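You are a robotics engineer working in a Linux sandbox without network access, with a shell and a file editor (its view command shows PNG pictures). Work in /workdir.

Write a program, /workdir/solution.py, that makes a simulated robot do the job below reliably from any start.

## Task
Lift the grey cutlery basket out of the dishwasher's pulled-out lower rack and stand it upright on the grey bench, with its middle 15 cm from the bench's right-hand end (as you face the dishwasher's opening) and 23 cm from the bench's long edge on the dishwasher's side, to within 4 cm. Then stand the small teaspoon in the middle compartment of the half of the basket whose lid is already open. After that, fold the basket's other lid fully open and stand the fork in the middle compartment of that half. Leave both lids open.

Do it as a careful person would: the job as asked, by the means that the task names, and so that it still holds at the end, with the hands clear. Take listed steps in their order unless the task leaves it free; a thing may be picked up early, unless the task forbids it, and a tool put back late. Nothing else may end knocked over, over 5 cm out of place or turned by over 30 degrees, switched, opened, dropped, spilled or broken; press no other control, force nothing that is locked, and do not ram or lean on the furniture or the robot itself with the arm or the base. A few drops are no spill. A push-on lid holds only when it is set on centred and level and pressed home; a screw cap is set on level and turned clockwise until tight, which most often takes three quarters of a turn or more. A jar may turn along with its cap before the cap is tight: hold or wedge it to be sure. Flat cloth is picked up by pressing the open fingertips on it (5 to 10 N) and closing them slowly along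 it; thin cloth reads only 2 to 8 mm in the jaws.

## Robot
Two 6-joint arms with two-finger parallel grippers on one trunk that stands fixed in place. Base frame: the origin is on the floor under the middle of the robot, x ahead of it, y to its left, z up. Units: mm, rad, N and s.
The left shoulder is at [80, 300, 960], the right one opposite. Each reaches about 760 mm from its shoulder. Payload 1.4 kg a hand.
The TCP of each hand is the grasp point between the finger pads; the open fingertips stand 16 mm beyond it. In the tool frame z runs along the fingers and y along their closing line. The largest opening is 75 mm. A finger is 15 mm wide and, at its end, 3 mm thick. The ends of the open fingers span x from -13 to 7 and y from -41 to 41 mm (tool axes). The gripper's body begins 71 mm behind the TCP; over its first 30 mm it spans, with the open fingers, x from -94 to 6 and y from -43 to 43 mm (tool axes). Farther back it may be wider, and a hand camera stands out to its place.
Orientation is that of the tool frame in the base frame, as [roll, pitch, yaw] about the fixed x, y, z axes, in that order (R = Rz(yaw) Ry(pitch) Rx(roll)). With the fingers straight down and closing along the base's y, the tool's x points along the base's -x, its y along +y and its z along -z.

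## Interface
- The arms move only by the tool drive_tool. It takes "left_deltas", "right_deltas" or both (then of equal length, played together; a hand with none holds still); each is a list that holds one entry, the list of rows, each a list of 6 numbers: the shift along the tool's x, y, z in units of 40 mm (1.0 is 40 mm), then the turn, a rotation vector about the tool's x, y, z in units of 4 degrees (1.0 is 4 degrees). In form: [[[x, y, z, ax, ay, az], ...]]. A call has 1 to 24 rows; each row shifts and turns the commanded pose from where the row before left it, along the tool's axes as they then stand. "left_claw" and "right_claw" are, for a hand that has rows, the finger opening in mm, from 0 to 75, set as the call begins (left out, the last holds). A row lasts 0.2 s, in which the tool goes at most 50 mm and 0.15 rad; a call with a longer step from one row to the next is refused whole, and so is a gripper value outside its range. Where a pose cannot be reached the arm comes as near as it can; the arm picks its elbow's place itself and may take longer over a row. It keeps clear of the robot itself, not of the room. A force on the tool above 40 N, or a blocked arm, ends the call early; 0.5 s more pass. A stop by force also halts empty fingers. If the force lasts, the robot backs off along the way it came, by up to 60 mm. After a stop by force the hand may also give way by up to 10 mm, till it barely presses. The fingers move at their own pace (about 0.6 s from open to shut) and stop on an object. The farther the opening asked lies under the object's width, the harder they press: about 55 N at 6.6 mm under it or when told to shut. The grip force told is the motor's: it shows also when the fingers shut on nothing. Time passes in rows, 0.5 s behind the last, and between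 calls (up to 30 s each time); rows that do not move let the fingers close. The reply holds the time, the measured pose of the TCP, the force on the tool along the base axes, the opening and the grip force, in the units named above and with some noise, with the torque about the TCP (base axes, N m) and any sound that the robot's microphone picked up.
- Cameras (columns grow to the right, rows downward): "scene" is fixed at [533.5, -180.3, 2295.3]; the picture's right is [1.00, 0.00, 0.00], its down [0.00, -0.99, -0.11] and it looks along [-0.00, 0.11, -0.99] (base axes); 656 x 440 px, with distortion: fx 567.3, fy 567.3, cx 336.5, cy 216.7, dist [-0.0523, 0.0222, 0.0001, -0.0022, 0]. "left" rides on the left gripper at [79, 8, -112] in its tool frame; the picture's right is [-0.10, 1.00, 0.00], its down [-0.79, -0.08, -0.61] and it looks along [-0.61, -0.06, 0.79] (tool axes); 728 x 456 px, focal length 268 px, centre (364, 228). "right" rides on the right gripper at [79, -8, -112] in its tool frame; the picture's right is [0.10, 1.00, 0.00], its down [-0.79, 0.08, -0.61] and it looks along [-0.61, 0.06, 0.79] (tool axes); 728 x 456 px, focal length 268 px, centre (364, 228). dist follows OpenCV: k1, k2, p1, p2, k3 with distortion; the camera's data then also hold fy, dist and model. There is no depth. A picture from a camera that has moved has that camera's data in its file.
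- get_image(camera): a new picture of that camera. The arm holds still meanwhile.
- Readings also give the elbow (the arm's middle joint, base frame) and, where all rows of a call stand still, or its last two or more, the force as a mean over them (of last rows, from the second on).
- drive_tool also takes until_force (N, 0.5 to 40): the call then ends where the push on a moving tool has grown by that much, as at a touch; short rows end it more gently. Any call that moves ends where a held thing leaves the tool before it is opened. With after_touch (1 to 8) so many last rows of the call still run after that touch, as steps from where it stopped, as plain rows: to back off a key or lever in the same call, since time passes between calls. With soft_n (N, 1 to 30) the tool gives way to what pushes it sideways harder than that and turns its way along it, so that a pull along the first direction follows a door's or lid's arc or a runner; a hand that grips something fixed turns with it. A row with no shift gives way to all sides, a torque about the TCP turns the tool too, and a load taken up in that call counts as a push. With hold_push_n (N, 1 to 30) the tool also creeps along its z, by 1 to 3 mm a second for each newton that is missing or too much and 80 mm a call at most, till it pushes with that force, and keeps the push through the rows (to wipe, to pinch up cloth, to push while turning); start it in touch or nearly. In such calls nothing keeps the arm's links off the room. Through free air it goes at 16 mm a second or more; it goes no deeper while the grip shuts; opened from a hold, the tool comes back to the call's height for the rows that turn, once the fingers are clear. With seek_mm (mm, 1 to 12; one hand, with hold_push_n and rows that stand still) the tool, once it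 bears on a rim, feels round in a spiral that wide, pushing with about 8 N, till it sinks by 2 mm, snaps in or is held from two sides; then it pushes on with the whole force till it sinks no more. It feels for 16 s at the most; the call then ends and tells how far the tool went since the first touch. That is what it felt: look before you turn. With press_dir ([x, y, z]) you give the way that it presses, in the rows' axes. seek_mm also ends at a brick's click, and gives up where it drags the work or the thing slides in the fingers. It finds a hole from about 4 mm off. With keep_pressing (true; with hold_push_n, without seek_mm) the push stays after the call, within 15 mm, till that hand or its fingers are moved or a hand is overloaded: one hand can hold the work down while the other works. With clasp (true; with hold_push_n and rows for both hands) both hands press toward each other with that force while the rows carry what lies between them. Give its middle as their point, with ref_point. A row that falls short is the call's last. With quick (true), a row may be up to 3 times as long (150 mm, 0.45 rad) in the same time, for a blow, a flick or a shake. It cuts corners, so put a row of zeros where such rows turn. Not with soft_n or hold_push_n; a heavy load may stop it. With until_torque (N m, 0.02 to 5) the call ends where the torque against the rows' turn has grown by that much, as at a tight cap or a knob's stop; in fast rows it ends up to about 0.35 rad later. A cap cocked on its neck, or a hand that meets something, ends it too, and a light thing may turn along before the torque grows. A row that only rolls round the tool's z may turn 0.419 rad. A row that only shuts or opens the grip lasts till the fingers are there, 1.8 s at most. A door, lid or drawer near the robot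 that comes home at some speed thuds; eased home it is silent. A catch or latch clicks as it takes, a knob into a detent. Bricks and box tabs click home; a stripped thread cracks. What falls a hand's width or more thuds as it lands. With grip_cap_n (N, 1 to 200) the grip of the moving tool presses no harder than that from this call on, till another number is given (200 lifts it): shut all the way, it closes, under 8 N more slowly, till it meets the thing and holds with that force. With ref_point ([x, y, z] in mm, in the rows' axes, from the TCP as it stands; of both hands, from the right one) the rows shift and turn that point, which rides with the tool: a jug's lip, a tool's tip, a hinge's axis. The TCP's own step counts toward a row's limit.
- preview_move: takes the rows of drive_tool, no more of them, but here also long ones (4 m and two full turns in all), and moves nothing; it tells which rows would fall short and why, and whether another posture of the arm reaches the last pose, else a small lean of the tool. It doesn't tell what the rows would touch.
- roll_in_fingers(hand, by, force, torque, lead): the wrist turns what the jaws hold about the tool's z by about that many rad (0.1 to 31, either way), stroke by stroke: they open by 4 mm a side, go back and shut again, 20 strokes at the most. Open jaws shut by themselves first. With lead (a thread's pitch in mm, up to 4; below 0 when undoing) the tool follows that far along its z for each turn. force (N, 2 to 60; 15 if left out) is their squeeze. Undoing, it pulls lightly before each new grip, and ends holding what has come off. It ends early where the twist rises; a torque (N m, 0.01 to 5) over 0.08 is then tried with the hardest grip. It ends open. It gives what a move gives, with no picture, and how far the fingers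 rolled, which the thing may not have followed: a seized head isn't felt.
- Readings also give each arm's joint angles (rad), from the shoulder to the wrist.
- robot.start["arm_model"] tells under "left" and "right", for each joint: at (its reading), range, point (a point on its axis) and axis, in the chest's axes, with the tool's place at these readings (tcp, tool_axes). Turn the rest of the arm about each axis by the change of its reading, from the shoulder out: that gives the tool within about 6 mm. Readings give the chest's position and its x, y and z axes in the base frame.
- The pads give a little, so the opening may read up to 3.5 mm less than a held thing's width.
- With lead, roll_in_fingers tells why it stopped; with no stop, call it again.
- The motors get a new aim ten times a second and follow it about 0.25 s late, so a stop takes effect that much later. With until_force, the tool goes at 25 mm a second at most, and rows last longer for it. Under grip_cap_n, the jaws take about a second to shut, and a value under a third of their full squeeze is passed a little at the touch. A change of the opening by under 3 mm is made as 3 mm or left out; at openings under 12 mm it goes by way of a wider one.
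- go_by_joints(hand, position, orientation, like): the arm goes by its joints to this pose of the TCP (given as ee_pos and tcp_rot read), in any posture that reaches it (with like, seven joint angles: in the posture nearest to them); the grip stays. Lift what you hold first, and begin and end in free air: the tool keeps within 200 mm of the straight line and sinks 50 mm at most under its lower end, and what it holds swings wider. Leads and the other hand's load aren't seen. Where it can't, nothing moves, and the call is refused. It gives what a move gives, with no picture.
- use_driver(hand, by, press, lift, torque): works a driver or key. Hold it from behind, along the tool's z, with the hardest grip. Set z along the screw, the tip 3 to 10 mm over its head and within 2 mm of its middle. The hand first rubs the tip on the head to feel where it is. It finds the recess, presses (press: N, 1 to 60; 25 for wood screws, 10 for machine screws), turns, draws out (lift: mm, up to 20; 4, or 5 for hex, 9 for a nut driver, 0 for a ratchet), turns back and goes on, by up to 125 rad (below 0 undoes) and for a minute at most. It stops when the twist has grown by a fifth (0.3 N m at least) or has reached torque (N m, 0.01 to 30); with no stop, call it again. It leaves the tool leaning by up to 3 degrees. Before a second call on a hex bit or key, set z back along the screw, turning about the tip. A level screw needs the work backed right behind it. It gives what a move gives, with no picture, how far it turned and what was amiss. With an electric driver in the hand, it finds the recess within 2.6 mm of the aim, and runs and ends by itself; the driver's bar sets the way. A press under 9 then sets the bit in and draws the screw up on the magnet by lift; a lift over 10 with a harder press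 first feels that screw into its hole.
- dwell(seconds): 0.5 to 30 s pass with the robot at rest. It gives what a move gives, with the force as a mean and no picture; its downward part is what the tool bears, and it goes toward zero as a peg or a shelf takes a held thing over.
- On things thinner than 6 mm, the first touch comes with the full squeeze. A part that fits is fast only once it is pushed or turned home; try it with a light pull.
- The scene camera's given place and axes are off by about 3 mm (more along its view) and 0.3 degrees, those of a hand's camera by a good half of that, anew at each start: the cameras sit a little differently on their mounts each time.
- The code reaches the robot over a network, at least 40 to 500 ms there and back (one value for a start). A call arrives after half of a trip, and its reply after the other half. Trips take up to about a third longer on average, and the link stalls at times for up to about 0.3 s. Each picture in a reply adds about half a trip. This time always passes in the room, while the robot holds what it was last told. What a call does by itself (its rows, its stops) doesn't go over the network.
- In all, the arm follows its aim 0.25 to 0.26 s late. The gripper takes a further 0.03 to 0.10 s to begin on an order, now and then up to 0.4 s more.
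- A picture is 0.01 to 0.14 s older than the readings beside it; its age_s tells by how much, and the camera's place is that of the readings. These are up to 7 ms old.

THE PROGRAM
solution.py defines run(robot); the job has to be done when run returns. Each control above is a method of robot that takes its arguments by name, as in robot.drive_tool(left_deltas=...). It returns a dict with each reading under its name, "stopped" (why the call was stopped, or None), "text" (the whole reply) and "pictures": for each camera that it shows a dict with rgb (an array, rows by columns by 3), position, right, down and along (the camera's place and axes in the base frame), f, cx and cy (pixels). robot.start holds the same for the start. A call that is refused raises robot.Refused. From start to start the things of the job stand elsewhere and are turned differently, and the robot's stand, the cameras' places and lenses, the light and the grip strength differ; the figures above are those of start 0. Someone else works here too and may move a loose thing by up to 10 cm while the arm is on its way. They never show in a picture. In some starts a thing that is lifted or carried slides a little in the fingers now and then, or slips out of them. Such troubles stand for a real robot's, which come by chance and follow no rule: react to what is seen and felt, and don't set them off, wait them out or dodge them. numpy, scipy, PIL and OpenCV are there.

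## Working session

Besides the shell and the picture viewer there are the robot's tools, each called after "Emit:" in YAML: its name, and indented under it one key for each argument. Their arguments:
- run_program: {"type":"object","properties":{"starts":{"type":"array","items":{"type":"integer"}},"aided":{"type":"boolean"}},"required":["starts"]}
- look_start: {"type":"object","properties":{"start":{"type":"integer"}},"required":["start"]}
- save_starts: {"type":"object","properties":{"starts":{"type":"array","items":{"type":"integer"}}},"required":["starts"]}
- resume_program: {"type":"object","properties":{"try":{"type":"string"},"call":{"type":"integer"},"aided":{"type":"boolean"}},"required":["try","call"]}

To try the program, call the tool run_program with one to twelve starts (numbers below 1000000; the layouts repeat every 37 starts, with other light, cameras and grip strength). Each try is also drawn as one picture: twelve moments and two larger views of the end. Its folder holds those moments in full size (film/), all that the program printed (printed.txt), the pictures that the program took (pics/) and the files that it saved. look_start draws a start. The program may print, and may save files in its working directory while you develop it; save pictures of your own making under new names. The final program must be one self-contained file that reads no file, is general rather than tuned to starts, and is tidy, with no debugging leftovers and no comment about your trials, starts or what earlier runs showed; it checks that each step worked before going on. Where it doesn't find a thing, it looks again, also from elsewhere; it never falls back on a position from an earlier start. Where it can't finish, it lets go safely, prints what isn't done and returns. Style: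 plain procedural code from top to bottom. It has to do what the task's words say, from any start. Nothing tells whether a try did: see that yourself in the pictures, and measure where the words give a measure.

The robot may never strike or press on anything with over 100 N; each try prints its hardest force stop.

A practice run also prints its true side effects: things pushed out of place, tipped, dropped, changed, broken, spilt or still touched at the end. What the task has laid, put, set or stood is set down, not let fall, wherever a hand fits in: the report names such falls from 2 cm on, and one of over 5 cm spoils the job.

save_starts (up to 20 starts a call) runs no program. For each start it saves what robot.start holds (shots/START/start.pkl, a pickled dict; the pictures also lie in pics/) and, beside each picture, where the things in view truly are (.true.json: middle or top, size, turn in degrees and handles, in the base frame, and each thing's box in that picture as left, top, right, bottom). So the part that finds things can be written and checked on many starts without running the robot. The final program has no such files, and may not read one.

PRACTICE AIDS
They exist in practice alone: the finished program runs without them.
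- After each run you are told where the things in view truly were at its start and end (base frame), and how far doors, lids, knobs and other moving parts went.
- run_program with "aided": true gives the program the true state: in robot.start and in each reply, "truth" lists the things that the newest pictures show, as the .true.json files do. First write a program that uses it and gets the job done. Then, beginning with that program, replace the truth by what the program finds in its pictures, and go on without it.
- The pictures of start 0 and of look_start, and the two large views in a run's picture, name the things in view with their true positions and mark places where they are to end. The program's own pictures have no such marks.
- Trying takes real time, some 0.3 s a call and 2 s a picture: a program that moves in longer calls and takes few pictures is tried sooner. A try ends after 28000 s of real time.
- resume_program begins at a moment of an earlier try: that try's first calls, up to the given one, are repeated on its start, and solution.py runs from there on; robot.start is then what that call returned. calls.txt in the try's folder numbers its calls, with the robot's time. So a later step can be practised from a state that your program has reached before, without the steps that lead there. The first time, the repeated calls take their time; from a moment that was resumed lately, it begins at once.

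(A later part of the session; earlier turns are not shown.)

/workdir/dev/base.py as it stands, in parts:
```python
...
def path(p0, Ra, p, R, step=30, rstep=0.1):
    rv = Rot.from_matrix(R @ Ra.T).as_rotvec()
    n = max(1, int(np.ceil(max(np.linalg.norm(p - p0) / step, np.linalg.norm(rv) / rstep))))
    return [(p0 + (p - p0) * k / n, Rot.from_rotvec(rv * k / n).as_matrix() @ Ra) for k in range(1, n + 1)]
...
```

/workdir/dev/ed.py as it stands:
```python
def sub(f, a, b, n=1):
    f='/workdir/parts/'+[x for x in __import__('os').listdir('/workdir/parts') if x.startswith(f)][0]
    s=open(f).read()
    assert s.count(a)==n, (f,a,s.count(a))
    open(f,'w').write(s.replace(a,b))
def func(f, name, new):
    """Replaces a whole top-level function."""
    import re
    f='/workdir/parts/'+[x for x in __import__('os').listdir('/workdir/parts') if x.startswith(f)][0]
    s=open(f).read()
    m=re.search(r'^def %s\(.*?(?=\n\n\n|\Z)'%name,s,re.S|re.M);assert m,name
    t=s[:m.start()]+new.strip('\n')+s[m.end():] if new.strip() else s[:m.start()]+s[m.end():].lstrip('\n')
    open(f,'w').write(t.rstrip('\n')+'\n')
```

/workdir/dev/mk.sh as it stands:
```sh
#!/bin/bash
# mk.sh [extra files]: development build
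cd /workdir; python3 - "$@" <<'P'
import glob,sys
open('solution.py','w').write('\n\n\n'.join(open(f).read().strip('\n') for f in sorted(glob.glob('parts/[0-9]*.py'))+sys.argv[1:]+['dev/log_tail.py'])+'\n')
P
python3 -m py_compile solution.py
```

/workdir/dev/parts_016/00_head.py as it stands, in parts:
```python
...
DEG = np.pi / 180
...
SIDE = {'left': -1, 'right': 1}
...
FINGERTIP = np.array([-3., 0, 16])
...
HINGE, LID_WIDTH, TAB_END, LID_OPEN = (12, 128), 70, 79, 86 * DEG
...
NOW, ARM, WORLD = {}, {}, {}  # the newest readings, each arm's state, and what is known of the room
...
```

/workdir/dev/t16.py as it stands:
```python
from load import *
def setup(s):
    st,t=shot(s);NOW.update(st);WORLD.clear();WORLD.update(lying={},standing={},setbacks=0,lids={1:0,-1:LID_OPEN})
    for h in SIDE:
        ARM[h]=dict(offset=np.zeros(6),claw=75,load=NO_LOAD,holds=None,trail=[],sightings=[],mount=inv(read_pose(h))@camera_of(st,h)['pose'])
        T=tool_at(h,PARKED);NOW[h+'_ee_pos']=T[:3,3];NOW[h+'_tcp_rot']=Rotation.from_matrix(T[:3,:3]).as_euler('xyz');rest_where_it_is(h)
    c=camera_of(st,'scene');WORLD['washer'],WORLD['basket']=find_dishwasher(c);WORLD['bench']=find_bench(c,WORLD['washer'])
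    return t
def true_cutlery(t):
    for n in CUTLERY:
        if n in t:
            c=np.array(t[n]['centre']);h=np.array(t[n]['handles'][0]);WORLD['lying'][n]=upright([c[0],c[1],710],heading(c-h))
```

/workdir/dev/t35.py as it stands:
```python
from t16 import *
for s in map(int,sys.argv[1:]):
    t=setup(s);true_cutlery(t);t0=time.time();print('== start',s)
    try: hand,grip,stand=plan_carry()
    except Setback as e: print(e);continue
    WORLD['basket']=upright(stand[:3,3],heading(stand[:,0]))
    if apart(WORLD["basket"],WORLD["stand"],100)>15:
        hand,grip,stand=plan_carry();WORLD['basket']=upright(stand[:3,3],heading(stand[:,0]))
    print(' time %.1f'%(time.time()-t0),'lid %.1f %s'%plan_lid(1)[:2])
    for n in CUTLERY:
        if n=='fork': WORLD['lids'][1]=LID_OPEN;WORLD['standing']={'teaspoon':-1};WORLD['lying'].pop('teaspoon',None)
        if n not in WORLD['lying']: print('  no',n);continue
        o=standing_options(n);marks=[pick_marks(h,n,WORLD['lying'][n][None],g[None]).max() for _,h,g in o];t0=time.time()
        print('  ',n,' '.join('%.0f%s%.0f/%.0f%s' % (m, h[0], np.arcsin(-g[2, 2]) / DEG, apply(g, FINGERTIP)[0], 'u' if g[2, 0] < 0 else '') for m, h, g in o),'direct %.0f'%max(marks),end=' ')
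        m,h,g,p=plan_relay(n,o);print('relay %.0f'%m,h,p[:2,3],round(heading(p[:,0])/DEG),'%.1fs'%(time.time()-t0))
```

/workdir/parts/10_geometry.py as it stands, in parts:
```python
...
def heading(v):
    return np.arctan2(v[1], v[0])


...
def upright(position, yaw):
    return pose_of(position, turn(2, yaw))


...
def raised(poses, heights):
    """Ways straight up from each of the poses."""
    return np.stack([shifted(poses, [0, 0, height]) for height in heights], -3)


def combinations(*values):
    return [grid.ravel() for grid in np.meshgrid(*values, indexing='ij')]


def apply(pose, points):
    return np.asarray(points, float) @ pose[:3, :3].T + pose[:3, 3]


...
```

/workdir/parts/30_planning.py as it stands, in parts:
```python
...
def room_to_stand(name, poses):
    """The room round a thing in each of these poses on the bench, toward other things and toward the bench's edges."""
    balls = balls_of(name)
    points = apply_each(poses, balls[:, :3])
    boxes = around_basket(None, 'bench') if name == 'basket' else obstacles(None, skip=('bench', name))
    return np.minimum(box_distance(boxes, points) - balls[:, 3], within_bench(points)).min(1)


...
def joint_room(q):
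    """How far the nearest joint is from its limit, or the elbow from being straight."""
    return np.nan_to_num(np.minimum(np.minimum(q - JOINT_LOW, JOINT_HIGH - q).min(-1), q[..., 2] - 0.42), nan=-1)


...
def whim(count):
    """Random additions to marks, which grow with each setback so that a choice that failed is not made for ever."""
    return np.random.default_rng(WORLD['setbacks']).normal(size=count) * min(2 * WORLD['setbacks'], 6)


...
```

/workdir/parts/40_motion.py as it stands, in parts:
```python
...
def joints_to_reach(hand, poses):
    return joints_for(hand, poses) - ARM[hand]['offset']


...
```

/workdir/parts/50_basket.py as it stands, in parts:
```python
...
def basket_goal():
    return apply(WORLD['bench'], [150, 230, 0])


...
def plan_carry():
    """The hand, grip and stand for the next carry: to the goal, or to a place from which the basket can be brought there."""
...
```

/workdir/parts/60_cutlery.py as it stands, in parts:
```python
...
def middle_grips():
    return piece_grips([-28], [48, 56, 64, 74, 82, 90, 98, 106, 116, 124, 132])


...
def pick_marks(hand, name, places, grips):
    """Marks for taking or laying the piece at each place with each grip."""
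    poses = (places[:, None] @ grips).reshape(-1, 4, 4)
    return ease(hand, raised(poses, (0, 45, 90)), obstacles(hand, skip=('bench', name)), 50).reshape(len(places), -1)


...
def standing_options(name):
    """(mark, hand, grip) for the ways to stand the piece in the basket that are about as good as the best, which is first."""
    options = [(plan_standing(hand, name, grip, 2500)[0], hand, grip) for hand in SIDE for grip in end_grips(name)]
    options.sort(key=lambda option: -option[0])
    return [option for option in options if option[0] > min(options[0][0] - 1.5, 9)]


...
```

```bash
cd /workdir && export OMP_NUM_THREADS=1 OPENBLAS_NUM_THREADS=1 && cat > dev/t60.py <<'E'
from t16 import *
for s in map(int,sys.argv[1:]):
    t=setup(s);true_cutlery(t);print('== start',s)
    hand,grip,stand=plan_carry()
    WORLD['basket']=upright(stand[:3,3],heading(stand[:,0]))
    WORLD['lids'][1]=LID_OPEN;WORLD['standing']={'teaspoon':-1};WORLD['lying'].pop('teaspoon',None)
    name='fork';lying=WORLD['lying'][name];print(lying[:2,3],heading(lying[:,0])/DEG)
    options=standing_options(name)
    x, y, yaw = combinations(np.arange(60, 520, 20), np.arange(60, 700, 20), np.arange(0, 360, 10) * DEG)
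    places = WORLD['bench'] @ upright(np.c_[x, y, 0 * x], yaw)
    grips, places = middle_grips(), places[room_to_stand(name, places) > 42]
    t0=time.time()
    ready = np.max([pick_marks(hand, name, places, grip[None])[:, 0] for _, hand, grip in options], 0)
    print(len(places),time.time()-t0,(ready>10).sum())
    P=places[ready>10];R=ready[ready>10]
    for hand in SIDE:
        print(hand,'taking',pick_marks(hand,name,lying[None],grips)[0].round())
        L=np.minimum(pick_marks(hand,name,P,grips),R[:,None])
        print(hand,'laying',L.max(0).round())
        for g in range(len(grips)):
            k=L[:,g].argmax()
            if L[k,g]>0 and hand=='left': print('    ',g,(grips[g][:3,2]*57).round(),round(grips[g][2,0],1),P[k][:2,3],round(heading(P[k][:,0])/DEG),L[k,g].round())
E
python3 dev/t60.py 12 16 3
```

```text
== start 12
stand [378.7 -86.8 710. ] -104.9 worth 21.05517578125 21.05517578125 23.04486083984375 5
carry right [-57.   0.   0.] 1.0 3.0 [378.7 -86.8 710. ] -104.9 23.04486083984375
[332. 281.] -153.434948822922
5129 0.09634137153625488 63
left taking [-165.   17. -155.   51. -144.   93. -131.  105. -120.   93. -110.   77. -100.   64.  -91.   50.  -80.   41.  -75.   35.]
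left laying [40. 24. 40. 24. 40. 25. 40. 25. 40. 25. 40. 25. 40. 25. 37. 25. 22. 25. 10. 25.]
     0 [ 38.   0. -42.] -0.7 [450.3 145.3] -10 40.0
     1 [ 32.   0. -47.] 0.6 [330.1 245.1] 120 24.0
     2 [ 32.   0. -47.] -0.6 [450.3 145.3] -10 40.0
     3 [ 25.   0. -51.] 0.4 [330.1 245.1] 120 24.0
     4 [ 25.   0. -51.] -0.4 [450.3 145.3] -10 40.0
     5 [ 16.   0. -55.] 0.3 [330.2 225.1] 120 25.0
     6 [ 16.   0. -55.] -0.3 [450.3 145.3] -10 40.0
     7 [  8.   0. -56.] 0.1 [330.2 225.1] 120 25.0
     8 [  8.   0. -56.] -0.1 [450.3 145.3] -10 40.0
     9 [  0.   0. -57.] 0.0 [330.2 225.1] 120 25.0
     10 [  0.   0. -57.] -0.0 [450.3 145.3] -10 40.0
     11 [ -8.   0. -56.] -0.1 [330.2 225.1] 120 25.0
     12 [ -8.   0. -56.] 0.1 [450.3 145.3] -10 40.0
     13 [-16.   0. -55.] -0.3 [330.2 225.1] 120 25.0
     14 [-16.   0. -55.] 0.3 [430.3 145.3] -10 37.0
     15 [-25.   0. -51.] -0.4 [330.2 225.1] 120 25.0
     16 [-25.   0. -51.] 0.4 [370.3 125.2] -10 22.0
     17 [-32.   0. -47.] -0.6 [330.2 225.1] 120 25.0
     18 [-32.   0. -47.] 0.6 [390.2 225.2] 110 10.0
     19 [-38.   0. -42.] -0.7 [330.2 225.1] 120 25.0
right taking [-205. -205. -205. -205. -205. -205. -205. -205. -205. -205. -205. -205. -205. -205. -205. -205. -205. -205.  -83. -205.]
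right laying [  40.   44.   39.   42.   39.   38.   33.   37.   27.   36.   23.   30.    7.   23.   -0.   18.  -15.    1. -205.  -20.]
== start 16
stand [385. -84. 710.] -105.29999999999997 worth 21.467075668470198 21.467075668470198 22.96142578125 5
carry right [-57.   0.   0.] 1.0 3.0 [385. -84. 710.] -105.29999999999997 22.96142578125
[405.  75.] -169.5085229876684
5175 0.08702301979064941 64
left taking [-205. -205. -114. -205. -101.   -2.  -86.    8.  -75.    7.  -65.    9.  -57.    4.  -50.   -0.  -45.   -4.  -44.   -7.]
left laying [44. 15. 44. 23. 44. 24. 44. 24. 44. 24. 44. 24. 44. 24. 35. 24. 18. 24. 13. 24.]
     0 [ 38.   0. -42.] -0.7 [458.3 147.6] -10 44.0
     1 [ 32.   0. -47.] 0.6 [338.8 248.2] 120 15.0
     2 [ 32.   0. -47.] -0.6 [458.3 147.6] -10 44.0
     3 [ 25.   0. -51.] 0.4 [338.7 228.2] 120 23.0
     4 [ 25.   0. -51.] -0.4 [458.3 147.6] -10 44.0
     5 [ 16.   0. -55.] 0.3 [338.7 228.2] 120 24.0
     6 [ 16.   0. -55.] -0.3 [458.3 147.6] -10 44.0
     7 [  8.   0. -56.] 0.1 [338.7 228.2] 120 24.0
     8 [  8.   0. -56.] -0.1 [458.3 147.6] -10 44.0
     9 [  0.   0. -57.] 0.0 [338.7 228.2] 120 24.0
     10 [  0.   0. -57.] -0.0 [458.3 147.6] -10 44.0
     11 [ -8.   0. -56.] -0.1 [338.7 228.2] 120 24.0
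     12 [ -8.   0. -56.] 0.1 [458.3 147.6] -10 44.0
     13 [-16.   0. -55.] -0.3 [338.7 228.2] 120 24.0
     14 [-16.   0. -55.] 0.3 [418.3 147.8] -10 35.0
     15 [-25.   0. -51.] -0.4 [338.7 228.2] 120 24.0
     16 [-25.   0. -51.] 0.4 [398.4 167.9] 0 18.0
     17 [-32.   0. -47.] -0.6 [338.7 228.2] 120 24.0
     18 [-32.   0. -47.] 0.6 [338.8 248.2] 120 13.0
     19 [-38.   0. -42.] -0.7 [338.7 228.2] 120 24.0
right taking [-205. -205. -205. -205. -205. -205. -205. -205. -205. -205.  -90. -205.  -84.    4.  -81.   -0.  -79.   -4.  -81.   -7.]
right laying [  42.   46.   42.   42.   39.   38.   31.   37.   26.   31.   18.   24.   -1.   24.  -10.    4. -205.    1. -205. -205.]
== start 3
stand [330.  -45.9 710. ] -104.80000000000001 worth 22.386844158172607 22.59234619140625 23.5718994140625 5
carry right [-57.   0.   0.] 1.0 6.0 [330.  -45.9 710. ] -104.80000000000001 23.5718994140625
[251. 341.] -116.56505117707799
5235 0.10086202621459961 14
left taking [-134.   72. -117.   68.  -98.   57.  -74.   48.  -53.   39.  -32.   32.   -9.   25.   10.   18.    8.   14.    6.   11.]
left laying [18. 14. 18. 14. 18. 14. 21. 14. 21. 14. 21. 14. 21. 14. 21. 14. 17. 14. 14. 14.]
     0 [ 38.   0. -42.] -0.7 [401.6 170.3] 0 18.0
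     1 [ 32.   0. -47.] 0.6 [301.4 270.1] 120 14.0
     2 [ 32.   0. -47.] -0.6 [401.6 170.3] 0 18.0
     3 [ 25.   0. -51.] 0.4 [301.4 270.1] 120 14.0
     4 [ 25.   0. -51.] -0.4 [401.6 170.3] 0 18.0
     5 [ 16.   0. -55.] 0.3 [301.4 270.1] 120 14.0
     6 [ 16.   0. -55.] -0.3 [361.6 150.2] 0 21.0
     7 [  8.   0. -56.] 0.1 [301.4 270.1] 120 14.0
     8 [  8.   0. -56.] -0.1 [361.6 150.2] 0 21.0
     9 [  0.   0. -57.] 0.0 [301.4 270.1] 120 14.0
     10 [  0.   0. -57.] -0.0 [361.6 150.2] 0 21.0
     11 [ -8.   0. -56.] -0.1 [301.4 270.1] 120 14.0
     12 [ -8.   0. -56.] 0.1 [361.6 150.2] 0 21.0
     13 [-16.   0. -55.] -0.3 [301.4 270.1] 120 14.0
     14 [-16.   0. -55.] 0.3 [361.6 150.2] 0 21.0
     15 [-25.   0. -51.] -0.4 [301.4 270.1] 120 14.0
     16 [-25.   0. -51.] 0.4 [401.6 170.3] 0 17.0
     17 [-32.   0. -47.] -0.6 [301.4 270.1] 120 14.0
     18 [-32.   0. -47.] 0.6 [301.4 270.1] 120 14.0
     19 [-38.   0. -42.] -0.7 [301.4 270.1] 120 14.0
right taking [-205. -205. -205. -205. -205. -205. -205. -205. -205. -205. -205. -205. -205. -205. -205. -205. -205. -205. -187. -205.]
right laying [  18.   14.   18.   18.   14.   15.   21.   15.   15.   15.   -6.   16.   -7.   -0. -205.  -14. -205. -205. -205. -205.]
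```

```bash
cd /workdir && export OMP_NUM_THREADS=1 OPENBLAS_NUM_THREADS=1 && python3 - <<'E'
import sys;sys.path.insert(0,'dev')
from ed import *
func('60','plan_relay','''
def best_relay(name, places, ready):
    """The mark, hand, grip and place for laying the piece at one of the places; ready marks each for what follows."""
    lying, grips, plans = WORLD['lying'][name], middle_grips(), []
    for hand in SIDE:
        laying = np.minimum(pick_marks(hand, name, places, grips), ready[:, None])
        marks = np.minimum(pick_marks(hand, name, lying[None], grips), laying)
        worth = np.minimum(marks, 30) + 0.3 * np.minimum(laying, 50) - 10 * np.abs(grips[:, 0, 2]) + whim(len(grips))
        place, grip = np.unravel_index(np.argmax(worth - 0.02 * norm(places[:, None, :3, 3] - lying[:3, 3], axis=2)), worth.shape)
        plans.append((marks[place, grip], hand, grips[grip], places[place]))
    return max(plans, key=lambda plan: plan[0])


def plan_relay(name, options):
    """Like best_relay, for a place where one of the options can take the piece, or for one on the way to such a place."""
    x, y, yaw = combinations(np.arange(60, 520, 20), np.arange(60, 700, 20), np.arange(0, 360, 10) * DEG)
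    places = WORLD['bench'] @ upright(np.c_[x, y, 0 * x], yaw)
    places = places[room_to_stand(name, places) > 42]
    ready = np.max([pick_marks(hand, name, places, grip[None])[:, 0] for _, hand, grip in options], 0)
    best = np.argsort(-ready)[:100]
    direct = best_relay(name, places[best], ready[best])
    if direct[0] > min(14, 0.6 * ready.max()):
        return direct
    midway, grips = places[::17], middle_grips()
    onward = [np.minimum(pick_marks(hand, name, midway, grips), np.minimum(pick_marks(hand, name, places[best], grips), ready[best, None]).max(0))
              for hand in SIDE]
    return max(direct, best_relay(name, midway, np.max(onward, (0, 2)) - 4), key=lambda plan: plan[0])
''')
E
dev/mk.sh; (python3 dev/t35.py 0 5 1 2 4 6 7 8 9 10 11 13 14 15 17 18 19 > /tmp/a.txt 2>&1 &  python3 dev/t35.py 12 27 16 3 20 21 24 25 26 28 29 30 31 32 33 34 35 36 > /tmp/b.txt 2>&1; wait); cat /tmp/a.txt /tmp/b.txt | grep -v '^stand' | sed 's/  */ /g' | cut -c1-170
```

```text
== start 0
carry right [-56.8 -5. 0. ] 1.0 6.0 [332.6 -33. 710. ] -104.9 22.5233912271078
 time 3.1 lid 47.6 right
 teaspoon 10l56/-48 10l64/-48 direct 36 relay 69 left [424.1 243.1] -90 1.0s
 fork 13r56/-72 13r56/-56 13r64/-56 13r64/-72 10r74/-56 direct -191 relay 14 left [404.2 183.1] 0 0.8s
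== start 5
carry right [-56.8 5. 0. ] 1.0 6.0 [318.7 -76.6 710. ] -95.0 22.80006359038905
 time 3.0 lid 29.5 right
 teaspoon 10l56/-48 10l64/-48 direct -205 relay 39 left [479.2 183.1] -110 0.8s
 fork 13r56/-56 12r74/-56 12r56/-72 12r64/-72 12r64/-56 direct -205 relay 29 left [419.2 163.2] -10 0.9s
== start 1
carry right [-56.8 -5. 0. ] 1.0 6.0 [323.9 -36.4 710. ] -104.60000000000002 22.5286402505453
 time 2.0 lid 45.9 right
 teaspoon 10l56/-48 10l64/-48 direct -205 relay 37 left [554.8 276.4] -80 0.7s
 fork 13r56/-72 13r56/-56 13r64/-56 13r64/-72 12r74/-56 direct -205 relay 16 left [395.1 175.8] 0 0.7s
== start 2
carry right [-57. 0. 0.] 1.0 6.0 [336.8 -33.7 710. ] -105.19999999999997 22.836669921875
 time 2.6 lid 48.5 right
 teaspoon 10l56/-48 10l64/-48 direct -115 relay 35 left [489.9 237.8] -90 0.6s
 fork 13r56/-72 13r56/-56 13r64/-56 13r64/-72 12r74/-56 direct -51 relay 18 left [429.7 198. ] 0 0.8s
== start 4
carry right [-57. 0. 0.] 1.0 6.0 [332.8 -38. 710. ] -105.0 23.10968017578125
 time 2.6 lid 26.4 right
 teaspoon 10l56/-48 10l64/-48 direct 83 relay 47 left [564.8 218. ] -80 0.9s
 fork 13r56/-72 13r56/-56 13r64/-56 13r64/-72 12r74/-56 direct -205 relay 16 left [404.8 178. ] 0 0.9s
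== start 6
carry right [-57. 0. 0.] 1.0 6.0 [324.6 -81. 710. ] -104.9 23.716814692820414
 time 2.7 lid 40.7 right
 teaspoon 10l56/-48 10l64/-48 direct -4 relay 36 left [397.1 198.9] -100 1.0s
 fork 13r56/-72 13r56/-56 13r64/-56 13r64/-72 12r74/-56 direct -112 relay 31 left [297.2 219.1] 130 0.9s
== start 7
carry right [-56.8 -5. 0. ] 1.0 6.0 [329.4 -23.6 710. ] -105.0 22.46510265288905
 time 2.9 lid 31.4 right
 teaspoon 10l56/-48 10l64/-48 direct -48 relay 70 left [401.4 312.4] -70 0.9s
 fork 13r56/-72 13r56/-56 13r64/-56 13r64/-72 12r74/-56 direct -205 relay 16 left [421.4 212.4] 0 0.9s
== start 8
carry right [-56.8 -5. 0. ] 1.0 6.0 [331.6 -28.1 710. ] -105.1 22.5790552896078
 time 4.1 lid 29.1 right
 teaspoon 10l56/-48 10l64/-48 direct -114 relay 14 left [464.6 247.5] -80 1.1s
 fork 13r56/-72 13r56/-56 13r64/-56 13r64/-72 12r74/-56 direct -4 relay -6 right [364.3 147.8] -10 1.7s
== start 9
carry right [-56.8 -5. 0. ] 1.0 6.0 [321.1 -45. 710. ] -105.19999999999997 22.6004175942953
 time 2.3 lid 46.0 right
 teaspoon 10l56/-48 10l64/-48 direct 39 relay 74 left [456.5 329.8] -70 0.9s
 fork 13r56/-72 13r56/-56 13r64/-56 13r64/-72 12r74/-56 direct -205 relay 20 left [415.4 210.2] 0 1.0s
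== start 10
carry right [-57. 0. 0.] 1.0 6.0 [336.8 -27.4 710. ] -105.1 22.963769579568353
 time 1.9 lid 29.7 right
 teaspoon 10l56/-48 10l64/-48 direct -205 relay 53 left [529.3 268.3] -80 0.8s
 fork 13r56/-72 13r56/-56 13r64/-56 13r64/-72 12r74/-56 direct -205 relay 19 left [429.2 208.5] 0 0.8s
== start 11
carry right [-57. 0. 0.] 1.0 6.0 [330.2 -94.8 710. ] -104.70000000000002 23.13916015625
 time 1.9 lid 32.2 right
 teaspoon 10l56/-48 10l64/-48 direct -12 relay 31 left [485.8 157.4] -110 0.7s
 fork 13r56/-72 13r56/-56 13r64/-56 13r64/-72 12r74/-56 direct -32 relay 33 left [405.8 137.3] -10 0.9s
== start 13
there is no way to bring the basket to its place
== start 14
carry right [-57. 0. 0.] 1.0 6.0 [336.6 -31.9 710. ] -105.0 22.79876708984375
 time 2.5 lid 27.0 right
 teaspoon 10l56/-48 10l64/-48 direct -110 relay 33 left [469.1 199.9] -100 1.2s
 fork 13r56/-72 13r56/-56 13r64/-56 13r64/-72 12r74/-56 direct -205 relay 14 left [289.2 240.2] 60 2.1s
== start 15
carry right [-57. 0. 0.] 1.0 6.0 [323.9 -85.6 710. ] -105.0 22.88702392578125
 time 3.0 lid 25.5 right
 teaspoon 10l56/-48 10l64/-48 direct -205 relay 55 left [516.5 246.1] -90 1.4s
 fork 13r56/-72 13r56/-56 13r64/-56 13r64/-72 12r74/-56 direct -205 relay 32 left [296.5 206.4] 130 1.3s
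== start 17
carry right [-57. 0. 0.] 1.0 3.0 [324.1 -36.4 710. ] -94.70000000000002 23.24200439453125
 time 6.5 lid 26.0 right
 teaspoon 10l56/-48 10l64/-48 direct 98 relay 60 left [403.7 183.7] -100 1.1s
 fork 13r56/-72 13r56/-56 13r64/-56 13r64/-72 12r74/-56 direct -205 relay 3 left [383.8 163.7] 0 1.7s
== start 18
carry right [-56.8 5. 0. ] 1.0 6.0 [320.4 -87.2 710. ] -95.39999999999998 23.0784449380453
 time 3.0 lid 25.3 right
 teaspoon 10l56/-48 10l64/-48 direct -137 relay 55 left [522.6 211.5] -90 0.7s
 fork 12r74/-56 12r56/-72 12r64/-72 12r56/-56 12r64/-56 direct -205 relay 39 left [302.6 213. ] 130 0.9s
== start 19
carry right [-57. 0. 0.] 1.0 6.0 [335.6 -43.6 710. ] -105.19999999999997 23.17376708984375
 time 3.0 lid 47.9 right
 teaspoon 10l56/-48 10l64/-48 direct -8 relay 31 left [469.3 279.7] -90 0.8s
 fork 13r56/-72 13r56/-56 13r64/-56 13r64/-72 12r74/-56 direct -8 relay 21 left [388.7 160.1] 0 1.0s
== start 12
carry right [-57. 0. 0.] 1.0 3.0 [378.7 -86.8 710. ] -104.9 23.04486083984375
 time 2.2 lid 28.2 right
 teaspoon 10l56/-48 10l64/-48 direct -44 relay 37 left [510.2 205.4] -100 0.7s
 fork 13r56/-72 13r56/-56 13r64/-56 13r64/-72 10r74/-56 direct -205 relay 25 left [330.2 225.1] 120 0.8s
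== start 27
carry right [-57. 0. 0.] 1.0 6.0 [385.3 -35.8 710. ] -105.0 23.55120849609375
 time 3.6 lid 44.9 right
 teaspoon 10l56/-48 10l64/-48 direct -50 relay 38 left [596.8 240.6] -70 0.7s
 fork 13r56/-72 13r56/-56 13r64/-56 13r64/-72 12r74/-56 direct -3 relay 39 left [436.9 160.3] -10 0.8s
== start 16
carry right [-57. 0. 0.] 1.0 3.0 [385. -84. 710.] -105.29999999999997 22.96142578125
 time 2.3 lid 27.4 right
 teaspoon 10l56/-48 10l64/-48 direct 23 relay 38 left [459. 287.6] -70 0.7s
 fork 13r56/-72 13r56/-56 13r64/-56 13r64/-72 12r74/-56 direct -205 relay 9 left [338.7 228.2] 120 1.5s
== start 3
carry right [-57. 0. 0.] 1.0 6.0 [330. -45.9 710. ] -104.80000000000001 23.5718994140625
 time 1.8 lid 45.5 right
 teaspoon 10l56/-48 10l64/-48 direct 54 relay 76 left [421.4 270.3] -100 1.0s
 fork 13r56/-72 13r56/-56 13r64/-56 13r64/-72 12r74/-56 direct -205 relay 14 left [301.4 270.1] 120 0.9s
== start 20
carry right [-56.8 -5. 0. ] 1.0 6.0 [327.4 -43.2 710. ] -105.19999999999997 22.2987818521078
 time 2.0 lid 43.8 right
 teaspoon 10l56/-48 10l64/-48 direct -47 relay 37 left [544.6 292.1] -70 0.9s
 fork 13r56/-72 13r56/-56 13r64/-56 13r64/-72 12r74/-56 direct -205 relay 19 left [364.1 152.7] 0 0.8s
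== start 21
carry right [-56.8 -5. 0. ] 1.0 6.0 [328.8 -35.4 710. ] -104.70000000000002 22.5199732583578
 time 2.4 lid 47.3 right
 teaspoon 10l56/-48 10l64/-48 direct 1 relay 54 left [479.8 237.1] -80 0.7s
 fork 13r56/-72 13r56/-56 13r64/-56 13r64/-72 12r74/-56 direct -134 relay 17 left [400. 176.8] 0 0.8s
== start 24
carry right [-57. 0. 0.] 1.0 6.0 [333.8 -30.2 710. ] -104.80000000000001 22.84560052305728
 time 2.3 lid 27.3 right
 teaspoon 10l56/-48 10l64/-48 direct 5 relay 34 left [305.4 181.8] -150 0.9s
 fork 13r56/-72 13r56/-56 13r64/-56 13r64/-72 12r74/-56 direct -205 relay 14 left [305.2 301.8] -80 1.7s
== start 25
carry right [-57. 0. 0.] 1.0 6.0 [320.4 -29.9 710. ] -95.19999999999999 22.86712646484375
 time 3.2 lid 26.0 right
 teaspoon 10l56/-48 10l64/-48 direct -205 relay 35 left [425.5 269.8] -90 1.0s
 fork 13r56/-72 13r56/-56 13r64/-56 13r64/-72 12r74/-56 direct -47 relay 9 left [345.2 190.1] 10 1.5s
== start 26
carry right [-57. 0. 0.] 1.0 6.0 [342.7 -39.3 710. ] -104.70000000000002 22.993408203125
 time 2.0 lid 32.3 right
 teaspoon 10l56/-48 10l64/-48 direct 66 relay 30 left [437.6 253. ] -90 0.7s
 fork 13r56/-72 13r56/-56 13r64/-56 13r64/-72 12r74/-56 direct -11 relay 13 left [297.6 272.5] 120 0.8s
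== start 28
carry right [-57. 0. 0.] 1.0 6.0 [331. -80.1 710. ] -104.70000000000002 22.6123046875
 time 2.1 lid 26.9 right
 teaspoon 10l56/-48 10l64/-48 direct -10 relay 66 left [465.1 252.6] -100 0.8s
 fork 13r56/-72 13r56/-56 13r64/-56 13r64/-72 12r74/-56 direct -109 relay 28 left [425.6 172.3] -10 0.8s
== start 29
carry right [-56.8 -5. 0. ] 1.0 6.0 [329.2 -40.4 710. ] -104.9 22.53761241851405
 time 1.8 lid 47.1 right
 teaspoon 10l56/-48 10l64/-48 direct -14 relay 21 right [320.8 175.6] -50 1.1s
 fork 13r56/-72 13r56/-56 13r64/-56 13r64/-72 12r74/-56 direct -205 relay 12 left [300.6 275.6] 120 0.8s
== start 30
carry right [-53.6 -19.5 0. ] -1.0 3.0 [361.9 -23.4 710. ] 159.6 21.071191668114068
carry left [-51.7 -24.1 0. ] 1.0 6.0 [325.8 -29.2 710. ] 54.7 13.374179457510202
 time 21.9 lid 24.1 left
 teaspoon 10r56/-48 10r64/-48 direct -106 relay 5 left [403.3 166.3] -10 1.2s
 fork 13l56/-72 13l64/-72 13l56/-56 13l64/-56 10l56/-72u 10l56/-56u 10l48/-56u 10l48/-72u direct -7 relay 74 left [384.2 306.5] -60 3.5s
== start 31
carry right [-56.8 -5. 0. ] 1.0 6.0 [328.4 -35.1 710. ] -104.9 22.4032740396078
 time 2.9 lid 47.3 right
 teaspoon 10l56/-48 10l64/-48 direct -205 relay 66 left [521. 276.5] -80 1.2s
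 fork 13r56/-72 13r56/-56 13r64/-56 13r64/-72 12r74/-56 direct -72 relay 18 left [400.8 176.7] 0 1.1s
== start 32
carry right [-57. 0. 0.] 1.0 6.0 [326.9 -88.3 710. ] -105.0 23.03564453125
 time 2.4 lid 30.0 right
 teaspoon 10l56/-48 10l64/-48 direct -168 relay 50 right [278.9 243.7] 120 0.9s
 fork 13r56/-72 13r56/-56 13r64/-56 13r64/-72 12r74/-56 direct -205 relay 38 left [438.9 163.7] -10 0.9s
== start 33
carry right [-57. 0. 0.] 1.0 6.0 [334.2 -32.9 710. ] -94.80000000000001 23.1561279296875
 time 3.2 lid 23.6 right
 teaspoon 10l56/-48 10l64/-48 direct 84 relay 79 left [393. 303.3] -100 1.0s
 fork 13r56/-72 13r56/-56 13r64/-56 13r64/-72 12r74/-56 direct -145 relay 18 left [393.5 163.3] 0 1.0s
== start 34
carry right [-57. 0. 0.] 1.0 6.0 [321.2 -29.3 710. ] -94.9 22.95172119140625
 time 3.3 lid 27.4 right
 teaspoon 10l56/-48 10l64/-48 direct -10 relay 32 left [481.2 326.7] -60 0.8s
 fork 13r56/-72 13r56/-56 13r64/-56 13r64/-72 12r74/-56 direct -205 relay 12 left [361.2 286.7] 60 1.8s
== start 35
carry right [-56.8 -5. 0. ] 1.0 6.0 [321.4 -45.7 710. ] -105.19999999999997 22.8301539224203
 time 2.6 lid 47.1 right
 teaspoon 10l56/-48 10l64/-48 direct -14 relay 49 left [475. 229.5] -80 0.9s
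 fork 13r56/-72 13r56/-56 13r64/-56 13r64/-72 12r74/-56 direct -145 relay 20 left [414.9 209.8] 0 0.8s
== start 36
carry right [-57. 0. 0.] 1.0 6.0 [333.7 -51.8 710. ] -104.80000000000001 22.6668701171875
 time 1.8 lid 31.8 right
 teaspoon 10l56/-48 10l64/-48 direct -205 relay 26 left [468.8 180.7] -100 0.7s
 fork 13r56/-72 13r56/-56 13r64/-56 13r64/-72 12r74/-56 direct -205 relay 19 left [308.5 260.1] 120 1.0s
```

```bash
cd /workdir && export OMP_NUM_THREADS=1 OPENBLAS_NUM_THREADS=1 && cat > dev/t61.py <<'E'
from t16 import *
for s in map(int,sys.argv[1:]):
    t=setup(s);true_cutlery(t);print('== start',s,'goal',basket_goal(),{n:(p[:2,3],round(heading(p[:,0])/DEG)) for n,p in WORLD['lying'].items()})
    try: hand,grip,stand=plan_carry()
    except Setback as e: print(e);continue
    WORLD['basket']=WORLD['stand']
    WORLD['lids'][1]=LID_OPEN;WORLD['standing']={'teaspoon':-1};WORLD['lying'].pop('teaspoon',None)
    name='fork'
    options=standing_options(name)
    x, y, yaw = combinations(np.arange(60, 520, 10), np.arange(60, 700, 10), np.arange(0, 360, 5) * DEG)
    places = WORLD['bench'] @ upright(np.c_[x, y, 0 * x], yaw)
    room=room_to_stand(name, places);places=places[room>15];room=room[room>15]
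    for m,h,g in options:
      R=pick_marks(h,name,places,g[None])[:,0]
      for lo in (42,28,15):
        k=np.argmax(R-1000*(room<lo));p=places[k];q=joints_to_reach(h,raised(p@g,(0,45,90)))
        print(h,round(np.arcsin(-g[2,2])/DEG),apply(g,FINGERTIP)[0].round(),'room>',lo,'n>10',((R>10)&(room>lo)).sum(),'best',R[k].round(),p[:2,3],round(heading(p[:,0])/DEG),'room',room[k].round(),'joint',(200*(joint_room(q).min()-1.5*DEG)).round(),'q',(q[0]/DEG).round(),(q[2]/DEG).round())
E
python3 dev/t61.py 0 17 8 13 30
```

```text
== start 0 goal [334.6 -47.  710. ] {'teaspoon': (array([428., 250.]), -55), 'fork': (array([223., 226.]), 66)}
stand [332.6 -33.  710. ] -104.9 worth 17.715408325195312 21.579559326171875 22.5233912271078 8
carry right [-56.8  -5.    0. ] 1.0 6.0 [332.6 -33.  710. ] -104.9 22.5233912271078
right 56 -72.0 room> 42 n>10 20 best 25.0 [434.1 193.2] -5 room 46.0 joint 29.0 q [  72.   85.   34.   52.  123. -106.] [  72.   75.   34.   62.  123. -106.]
right 56 -72.0 room> 28 n>10 33 best 30.0 [444.2 183.2] -5 room 37.0 joint 31.0 q [  70.   82.   42.   47.  123. -107.] [  70.   71.   42.   57.  123. -107.]
right 56 -72.0 room> 15 n>10 54 best 30.0 [444.2 183.2] -5 room 37.0 joint 31.0 q [  70.   82.   42.   47.  123. -107.] [  70.   71.   42.   57.  123. -107.]
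right 56 -56.0 room> 42 n>10 21 best 28.0 [424.1 193.1] -5 room 46.0 joint 29.0 q [  71.   85.   34.   52.  123. -107.] [  71.   75.   34.   62.  123. -107.]
right 56 -56.0 room> 28 n>10 39 best 29.0 [434.2 183.2] -5 room 37.0 joint 29.0 q [  70.   82.   41.   47.  123. -108.] [  70.   71.   41.   57.  123. -108.]
right 56 -56.0 room> 15 n>10 75 best 30.0 [424.2 163.1] -5 room 16.0 joint 30.0 q [  70.   74.   57.   39.  123. -108.] [  70.   63.   57.   49.  123. -108.]
right 64 -56.0 room> 42 n>10 14 best 17.0 [394.2 173.1] 0 room 42.0 joint 19.0 q [  71.   69.   63.   38.  114. -111.] [  71.   59.   61.   50.  114. -111.]
right 64 -56.0 room> 28 n>10 45 best 27.0 [424.2 183.1] -5 room 36.0 joint 30.0 q [  69.   81.   38.   53.  115. -108.] [  69.   73.   35.   65.  115. -108.]
right 64 -56.0 room> 15 n>10 84 best 28.0 [424.2 173.1] -5 room 26.0 joint 28.0 q [  68.   77.   47.   48.  115. -108.] [  68.   68.   44.   60.  115. -108.]
right 64 -72.0 room> 42 n>10 12 best 16.0 [424.1 193.1] 0 room 54.0 joint 16.0 q [  70.   76.   49.   46.  114. -112.] [  70.   67.   47.   57.  114. -112.]
right 64 -72.0 room> 28 n>10 23 best 24.0 [434.2 183.2] -5 room 37.0 joint 32.0 q [  70.   81.   39.   53.  115. -107.] [  70.   72.   35.   65.  115. -107.]
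right 64 -72.0 room> 15 n>10 56 best 28.0 [434.2 163.2] -5 room 17.0 joint 29.0 q [  69.   74.   54.   45.  115. -108.] [  69.   64.   52.   56.  115. -108.]
right 74 -56.0 room> 42 n>10 25 best 16.0 [364.2 153. ] 0 room 54.0 joint 22.0 q [  71.   63.   71.   40.  105. -110.] [  71.   54.   68.   53.  105. -110.]
right 74 -56.0 room> 28 n>10 53 best 22.0 [404.2 173.1] -5 room 31.0 joint 29.0 q [  68.   77.   44.   55.  105. -108.] [  68.   69.   38.   68.  105. -108.]
right 74 -56.0 room> 15 n>10 78 best 26.0 [414.2 173.1] -5 room 28.0 joint 26.0 q [  67.   78.   41.   56.  105. -109.] [  67.   71.   34.   70.  105. -109.]
== start 17 goal [334.1 -46.4 710. ] {'teaspoon': (array([413., 182.]), -102), 'fork': (array([229., 208.]), -57)}
stand [324.1 -36.4 710. ] -94.70000000000002 worth 12.267112731933594 23.784759521484375 23.24200439453125 14
carry right [-57.   0.   0.] 1.0 3.0 [324.1 -36.4 710. ] -94.70000000000002 23.24200439453125
right 56 -72.0 room> 42 n>10 23 best 28.0 [453.7 183.8] -5 room 42.0 joint 28.0 q [  70.   83.   39.   48.  123. -109.] [  70.   73.   39.   58.  123. -109.]
right 56 -72.0 room> 28 n>10 41 best 30.0 [443.8 173.8] -5 room 31.0 joint 30.0 q [  70.   78.   49.   43.  123. -108.] [  70.   67.   49.   54.  123. -108.]
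right 56 -72.0 room> 15 n>10 66 best 31.0 [453.8 163.8] -10 room 16.0 joint 35.0 q [  69.   84.   36.   53.  123. -103.] [  69.   74.   36.   63.  123. -103.]
right 56 -56.0 room> 42 n>10 27 best 26.0 [423.7 193.8] -5 room 51.0 joint 26.0 q [  71.   86.   33.   52.  123. -107.] [  71.   75.   33.   62.  123. -107.]
right 56 -56.0 room> 28 n>10 56 best 29.0 [433.7 183.8] -5 room 41.0 joint 29.0 q [  70.   82.   41.   47.  123. -108.] [  70.   72.   41.   57.  123. -108.]
right 56 -56.0 room> 15 n>10 98 best 31.0 [413.8 153.8] -5 room 15.0 joint 33.0 q [  71.   71.   64.   36.  123. -107.] [  71.   60.   64.   47.  123. -107.]
right 64 -56.0 room> 42 n>10 21 best 21.0 [413.7 183.8] -5 room 43.0 joint 34.0 q [  70.   80.   41.   52.  115. -107.] [  70.   71.   38.   64.  115. -107.]
right 64 -56.0 room> 28 n>10 66 best 28.0 [423.8 173.8] -5 room 32.0 joint 28.0 q [  69.   77.   46.   48.  115. -108.] [  69.   68.   44.   60.  115. -108.]
right 64 -56.0 room> 15 n>10 114 best 29.0 [413.8 153.8] -5 room 15.0 joint 29.0 q [  69.   70.   61.   41.  115. -108.] [  69.   60.   59.   53.  115. -108.]
right 64 -72.0 room> 42 n>10 14 best 16.0 [423.7 193.8] 0 room 59.0 joint 17.0 q [  70.   76.   49.   46.  114. -112.] [  70.   67.   46.   57.  114. -112.]
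right 64 -72.0 room> 28 n>10 36 best 27.0 [443.8 173.8] -5 room 31.0 joint 27.0 q [  68.   78.   44.   49.  115. -109.] [  68.   69.   42.   61.  115. -109.]
right 64 -72.0 room> 15 n>10 81 best 27.0 [433.8 163.8] -5 room 21.0 joint 29.0 q [  69.   74.   54.   45.  115. -108.] [  69.   64.   51.   57.  115. -108.]
right 74 -56.0 room> 42 n>10 37 best 20.0 [373.8 143.7] -5 room 47.0 joint 36.0 q [  70.   65.   67.   43.  105. -106.] [  70.   56.   64.   56.  105. -106.]
right 74 -56.0 room> 28 n>10 73 best 26.0 [413.8 173.8] -5 room 34.0 joint 26.0 q [  67.   78.   40.   56.  105. -109.] [  67.   72.   33.   70.  105. -109.]
right 74 -56.0 room> 15 n>10 111 best 29.0 [403.8 133.7] -15 room 15.0 joint 62.0 q [ 67.  73.  50.  54. 106. -99.] [ 67.  65.  46.  67. 106. -99.]
== start 8 goal [333.6 -42.1 710. ] {'teaspoon': (array([559., 200.]), 12), 'fork': (array([334., 124.]), 2)}
stand [331.6 -28.1 710. ] -105.1 worth 14.279266357421875 24.04043421841081 22.5790552896078 10
carry right [-56.8  -5.    0. ] 1.0 6.0 [331.6 -28.1 710. ] -105.1 22.5790552896078
right 56 -72.0 room> 42 n>10 14 best 18.0 [434.5 207.6] 0 room 60.0 joint 18.0 q [  72.   82.   41.   45.  122. -111.] [  72.   72.   41.   56.  122. -111.]
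right 56 -72.0 room> 28 n>10 27 best 30.0 [444.4 187.5] -5 room 33.0 joint 33.0 q [  71.   84.   36.   50.  123. -107.] [  71.   74.   36.   61.  123. -107.]
right 56 -72.0 room> 15 n>10 42 best 31.0 [444.4 177.5] -5 room 23.0 joint 32.0 q [  70.   80.   45.   45.  123. -107.] [  70.   69.   45.   56.  123. -107.]
right 56 -56.0 room> 42 n>10 16 best 19.0 [414.5 207.6] 0 room 62.0 joint 19.0 q [  72.   82.   42.   45.  122. -111.] [  72.   71.   42.   56.  122. -111.]
right 56 -56.0 room> 28 n>10 35 best 31.0 [434.4 187.6] -5 room 33.0 joint 31.0 q [  70.   84.   36.   50.  123. -108.] [  70.   74.   36.   60.  123. -108.]
right 56 -56.0 room> 15 n>10 65 best 31.0 [434.4 187.6] -5 room 33.0 joint 31.0 q [  70.   84.   36.   50.  123. -108.] [  70.   74.   36.   60.  123. -108.]
right 64 -56.0 room> 42 n>10 9 best 16.0 [414.4 197.6] 0 room 52.0 joint 16.0 q [  70.   79.   43.   48.  114. -112.] [  70.   70.   41.   60.  114. -112.]
right 64 -56.0 room> 28 n>10 37 best 20.0 [414.4 187.6] -5 room 35.0 joint 20.0 q [  70.   83.   35.   55.  115. -106.] [  70.   74.   31.   67.  115. -106.]
right 64 -56.0 room> 15 n>10 63 best 28.0 [424.4 177.6] -5 room 23.0 joint 30.0 q [  69.   79.   42.   51.  115. -108.] [  69.   70.   39.   63.  115. -108.]
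right 64 -72.0 room> 42 n>10 7 best 16.0 [424.4 197.6] 0 room 51.0 joint 18.0 q [  71.   78.   45.   48.  114. -111.] [  71.   69.   42.   60.  114. -111.]
right 64 -72.0 room> 28 n>10 17 best 18.0 [424.4 187.6] -5 room 33.0 joint 22.0 q [  71.   82.   36.   55.  115. -106.] [  71.   74.   32.   67.  115. -106.]
right 64 -72.0 room> 15 n>10 42 best 29.0 [444.4 177.5] -5 room 23.0 joint 29.0 q [  68.   80.   40.   52.  115. -108.] [  68.   72.   37.   64.  115. -108.]
right 74 -56.0 room> 42 n>10 22 best 15.0 [374.3 157.8] 0 room 47.0 joint 20.0 q [  70.   65.   67.   42.  105. -111.] [  70.   56.   64.   55.  105. -111.]
right 74 -56.0 room> 28 n>10 48 best 21.0 [404.4 177.7] -5 room 29.0 joint 21.0 q [  68.   79.   39.   57.  105. -108.] [  68.   72.   32.   71.  105. -108.]
right 74 -56.0 room> 15 n>10 64 best 26.0 [414.3 167.6] -5 room 16.0 joint 26.0 q [  66.   76.   44.   54.  105. -109.] [  66.   69.   39.   67.  105. -109.]
== start 13 goal [ 338.7 -101.5  710. ] {'teaspoon': (array([599., 150.]), 81), 'fork': (array([289., 130.]), -167)}
stand [328.7 -99.5 710. ] 5.10000000000001 worth 0.1 30.25152587890625 -205.23598775598296 30
there is no way to bring the basket to its place
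== start 30 goal [331.8 -43.2 710. ] {'teaspoon': (array([515., 154.]), 18), 'fork': (array([371., 304.]), -17)}
stand [325.8 -29.2 710. ] 54.7 worth 4.685760498046875 11.84291959536958 -205.23598775598296 28
carry right [-53.6 -19.5   0. ] -1.0 3.0 [361.9 -23.4 710. ] 159.6 21.071191668114068
left 56 -72.0 room> 42 n>10 5495 best 96.0 [313.8 237. ] -90 room 42.0 joint 139.0 q [-30.  47. 123.  29.  61.  55.] [-30.  29. 123.  47.  61.  55.]
left 56 -72.0 room> 28 n>10 7440 best 97.0 [263.3 177.3] -115 room 29.0 joint 122.0 q [-12.  48. 120.  35.  64.  47.] [-12.  31. 120.  51.  64.  47.]
left 56 -72.0 room> 15 n>10 9484 best 97.0 [263.3 177.3] -115 room 29.0 joint 122.0 q [-12.  48. 120.  35.  64.  47.] [-12.  31. 120.  51.  64.  47.]
left 64 -72.0 room> 42 n>10 6951 best 103.0 [313.8 237. ] -90 room 42.0 joint 153.0 q [-26.  41. 128.  24.  67.  61.] [-26.  23. 126.  43.  67.  61.]
left 64 -72.0 room> 28 n>10 9524 best 104.0 [273.5 197.3] -115 room 32.0 joint 130.0 q [-13.  44. 121.  32.  70.  49.] [-13.  27. 120.  49.  70.  49.]
left 64 -72.0 room> 15 n>10 12233 best 104.0 [273.4 187.3] -115 room 26.0 joint 133.0 q [-11.  43. 122.  31.  69.  51.] [-11.  27. 121.  48.  69.  51.]
left 56 -56.0 room> 42 n>10 5897 best 97.0 [303.8 247. ] -95 room 47.0 joint 132.0 q [-28.  47. 121.  32.  62.  52.] [-28.  30. 122.  49.  62.  52.]
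left 56 -56.0 room> 28 n>10 8013 best 97.0 [283.7 227.2] -105 room 31.0 joint 124.0 q [-22.  48. 120.  34.  64.  47.] [-22.  31. 121.  51.  64.  47.]
left 56 -56.0 room> 15 n>10 10260 best 97.0 [283.7 227.2] -105 room 31.0 joint 124.0 q [-22.  48. 120.  34.  64.  47.] [-22.  31. 121.  51.  64.  47.]
left 64 -56.0 room> 42 n>10 7895 best 103.0 [323.8 236.9] -95 room 44.0 joint 148.0 q [-21.  43. 123.  26.  67.  61.] [-21.  26. 122.  44.  67.  61.]
left 64 -56.0 room> 28 n>10 10660 best 104.0 [273.5 197.3] -120 room 33.0 joint 128.0 q [ -9.  44. 121.  32.  70.  48.] [ -9.  28. 120.  50.  70.  48.]
left 64 -56.0 room> 15 n>10 13512 best 104.0 [283.5 197.2] -115 room 24.0 joint 134.0 q [-10.  43. 122.  31.  69.  52.] [-10.  27. 121.  48.  69.  52.]
left 56 -72.0 room> 42 n>10 14014 best 114.0 [373.5 196.6] -70 room 65.0 joint 119.0 q [ -6.  30. 139.   2.  57. -74.] [ -6.  11. 135.  25.  57. -74.]
left 56 -72.0 room> 28 n>10 16693 best 114.0 [373.5 196.6] -70 room 65.0 joint 119.0 q [ -6.  30. 139.   2.  57. -74.] [ -6.  11. 135.  25.  57. -74.]
left 56 -72.0 room> 15 n>10 19200 best 114.0 [373.5 196.6] -70 room 65.0 joint 119.0 q [ -6.  30. 139.   2.  57. -74.] [ -6.  11. 135.  25.  57. -74.]
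left 56 -56.0 room> 42 n>10 15079 best 114.0 [383.5 206.5] -65 room 80.0 joint 119.0 q [ -4.  30. 139.  -3.  58. -66.] [ -4.  11. 135.  21.  58. -66.]
left 56 -56.0 room> 28 n>10 17947 best 114.0 [383.5 206.5] -65 room 80.0 joint 119.0 q [ -4.  30. 139.  -3.  58. -66.] [ -4.  11. 135.  21.  58. -66.]
left 56 -56.0 room> 15 n>10 20589 best 114.0 [383.5 206.5] -65 room 80.0 joint 119.0 q [ -4.  30. 139.  -3.  58. -66.] [ -4.  11. 135.  21.  58. -66.]
left 48 -56.0 room> 42 n>10 14151 best 113.0 [353.5 196.7] -75 room 48.0 joint 116.0 q [ -9.  31. 140.   3.  48. -82.] [ -9.  12. 137.  26.  48. -82.]
left 48 -56.0 room> 28 n>10 16823 best 113.0 [353.5 196.7] -75 room 48.0 joint 116.0 q [ -9.  31. 140.   3.  48. -82.] [ -9.  12. 137.  26.  48. -82.]
left 48 -56.0 room> 15 n>10 19291 best 113.0 [353.5 196.7] -75 room 48.0 joint 116.0 q [ -9.  31. 140.   3.  48. -82.] [ -9.  12. 137.  26.  48. -82.]
left 48 -72.0 room> 42 n>10 13035 best 113.0 [373.4 186.6] -70 room 57.0 joint 113.0 q [ -9.  31. 141.  -2.  49. -76.] [ -9.  11. 138.  22.  49. -76.]
left 48 -72.0 room> 28 n>10 15524 best 113.0 [373.4 186.6] -70 room 57.0 joint 113.0 q [ -9.  31. 141.  -2.  49. -76.] [ -9.  11. 138.  22.  49. -76.]
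left 48 -72.0 room> 15 n>10 17842 best 113.0 [373.4 186.6] -70 room 57.0 joint 113.0 q [ -9.  31. 141.  -2.  49. -76.] [ -9.  11. 138.  22.  49. -76.]
```

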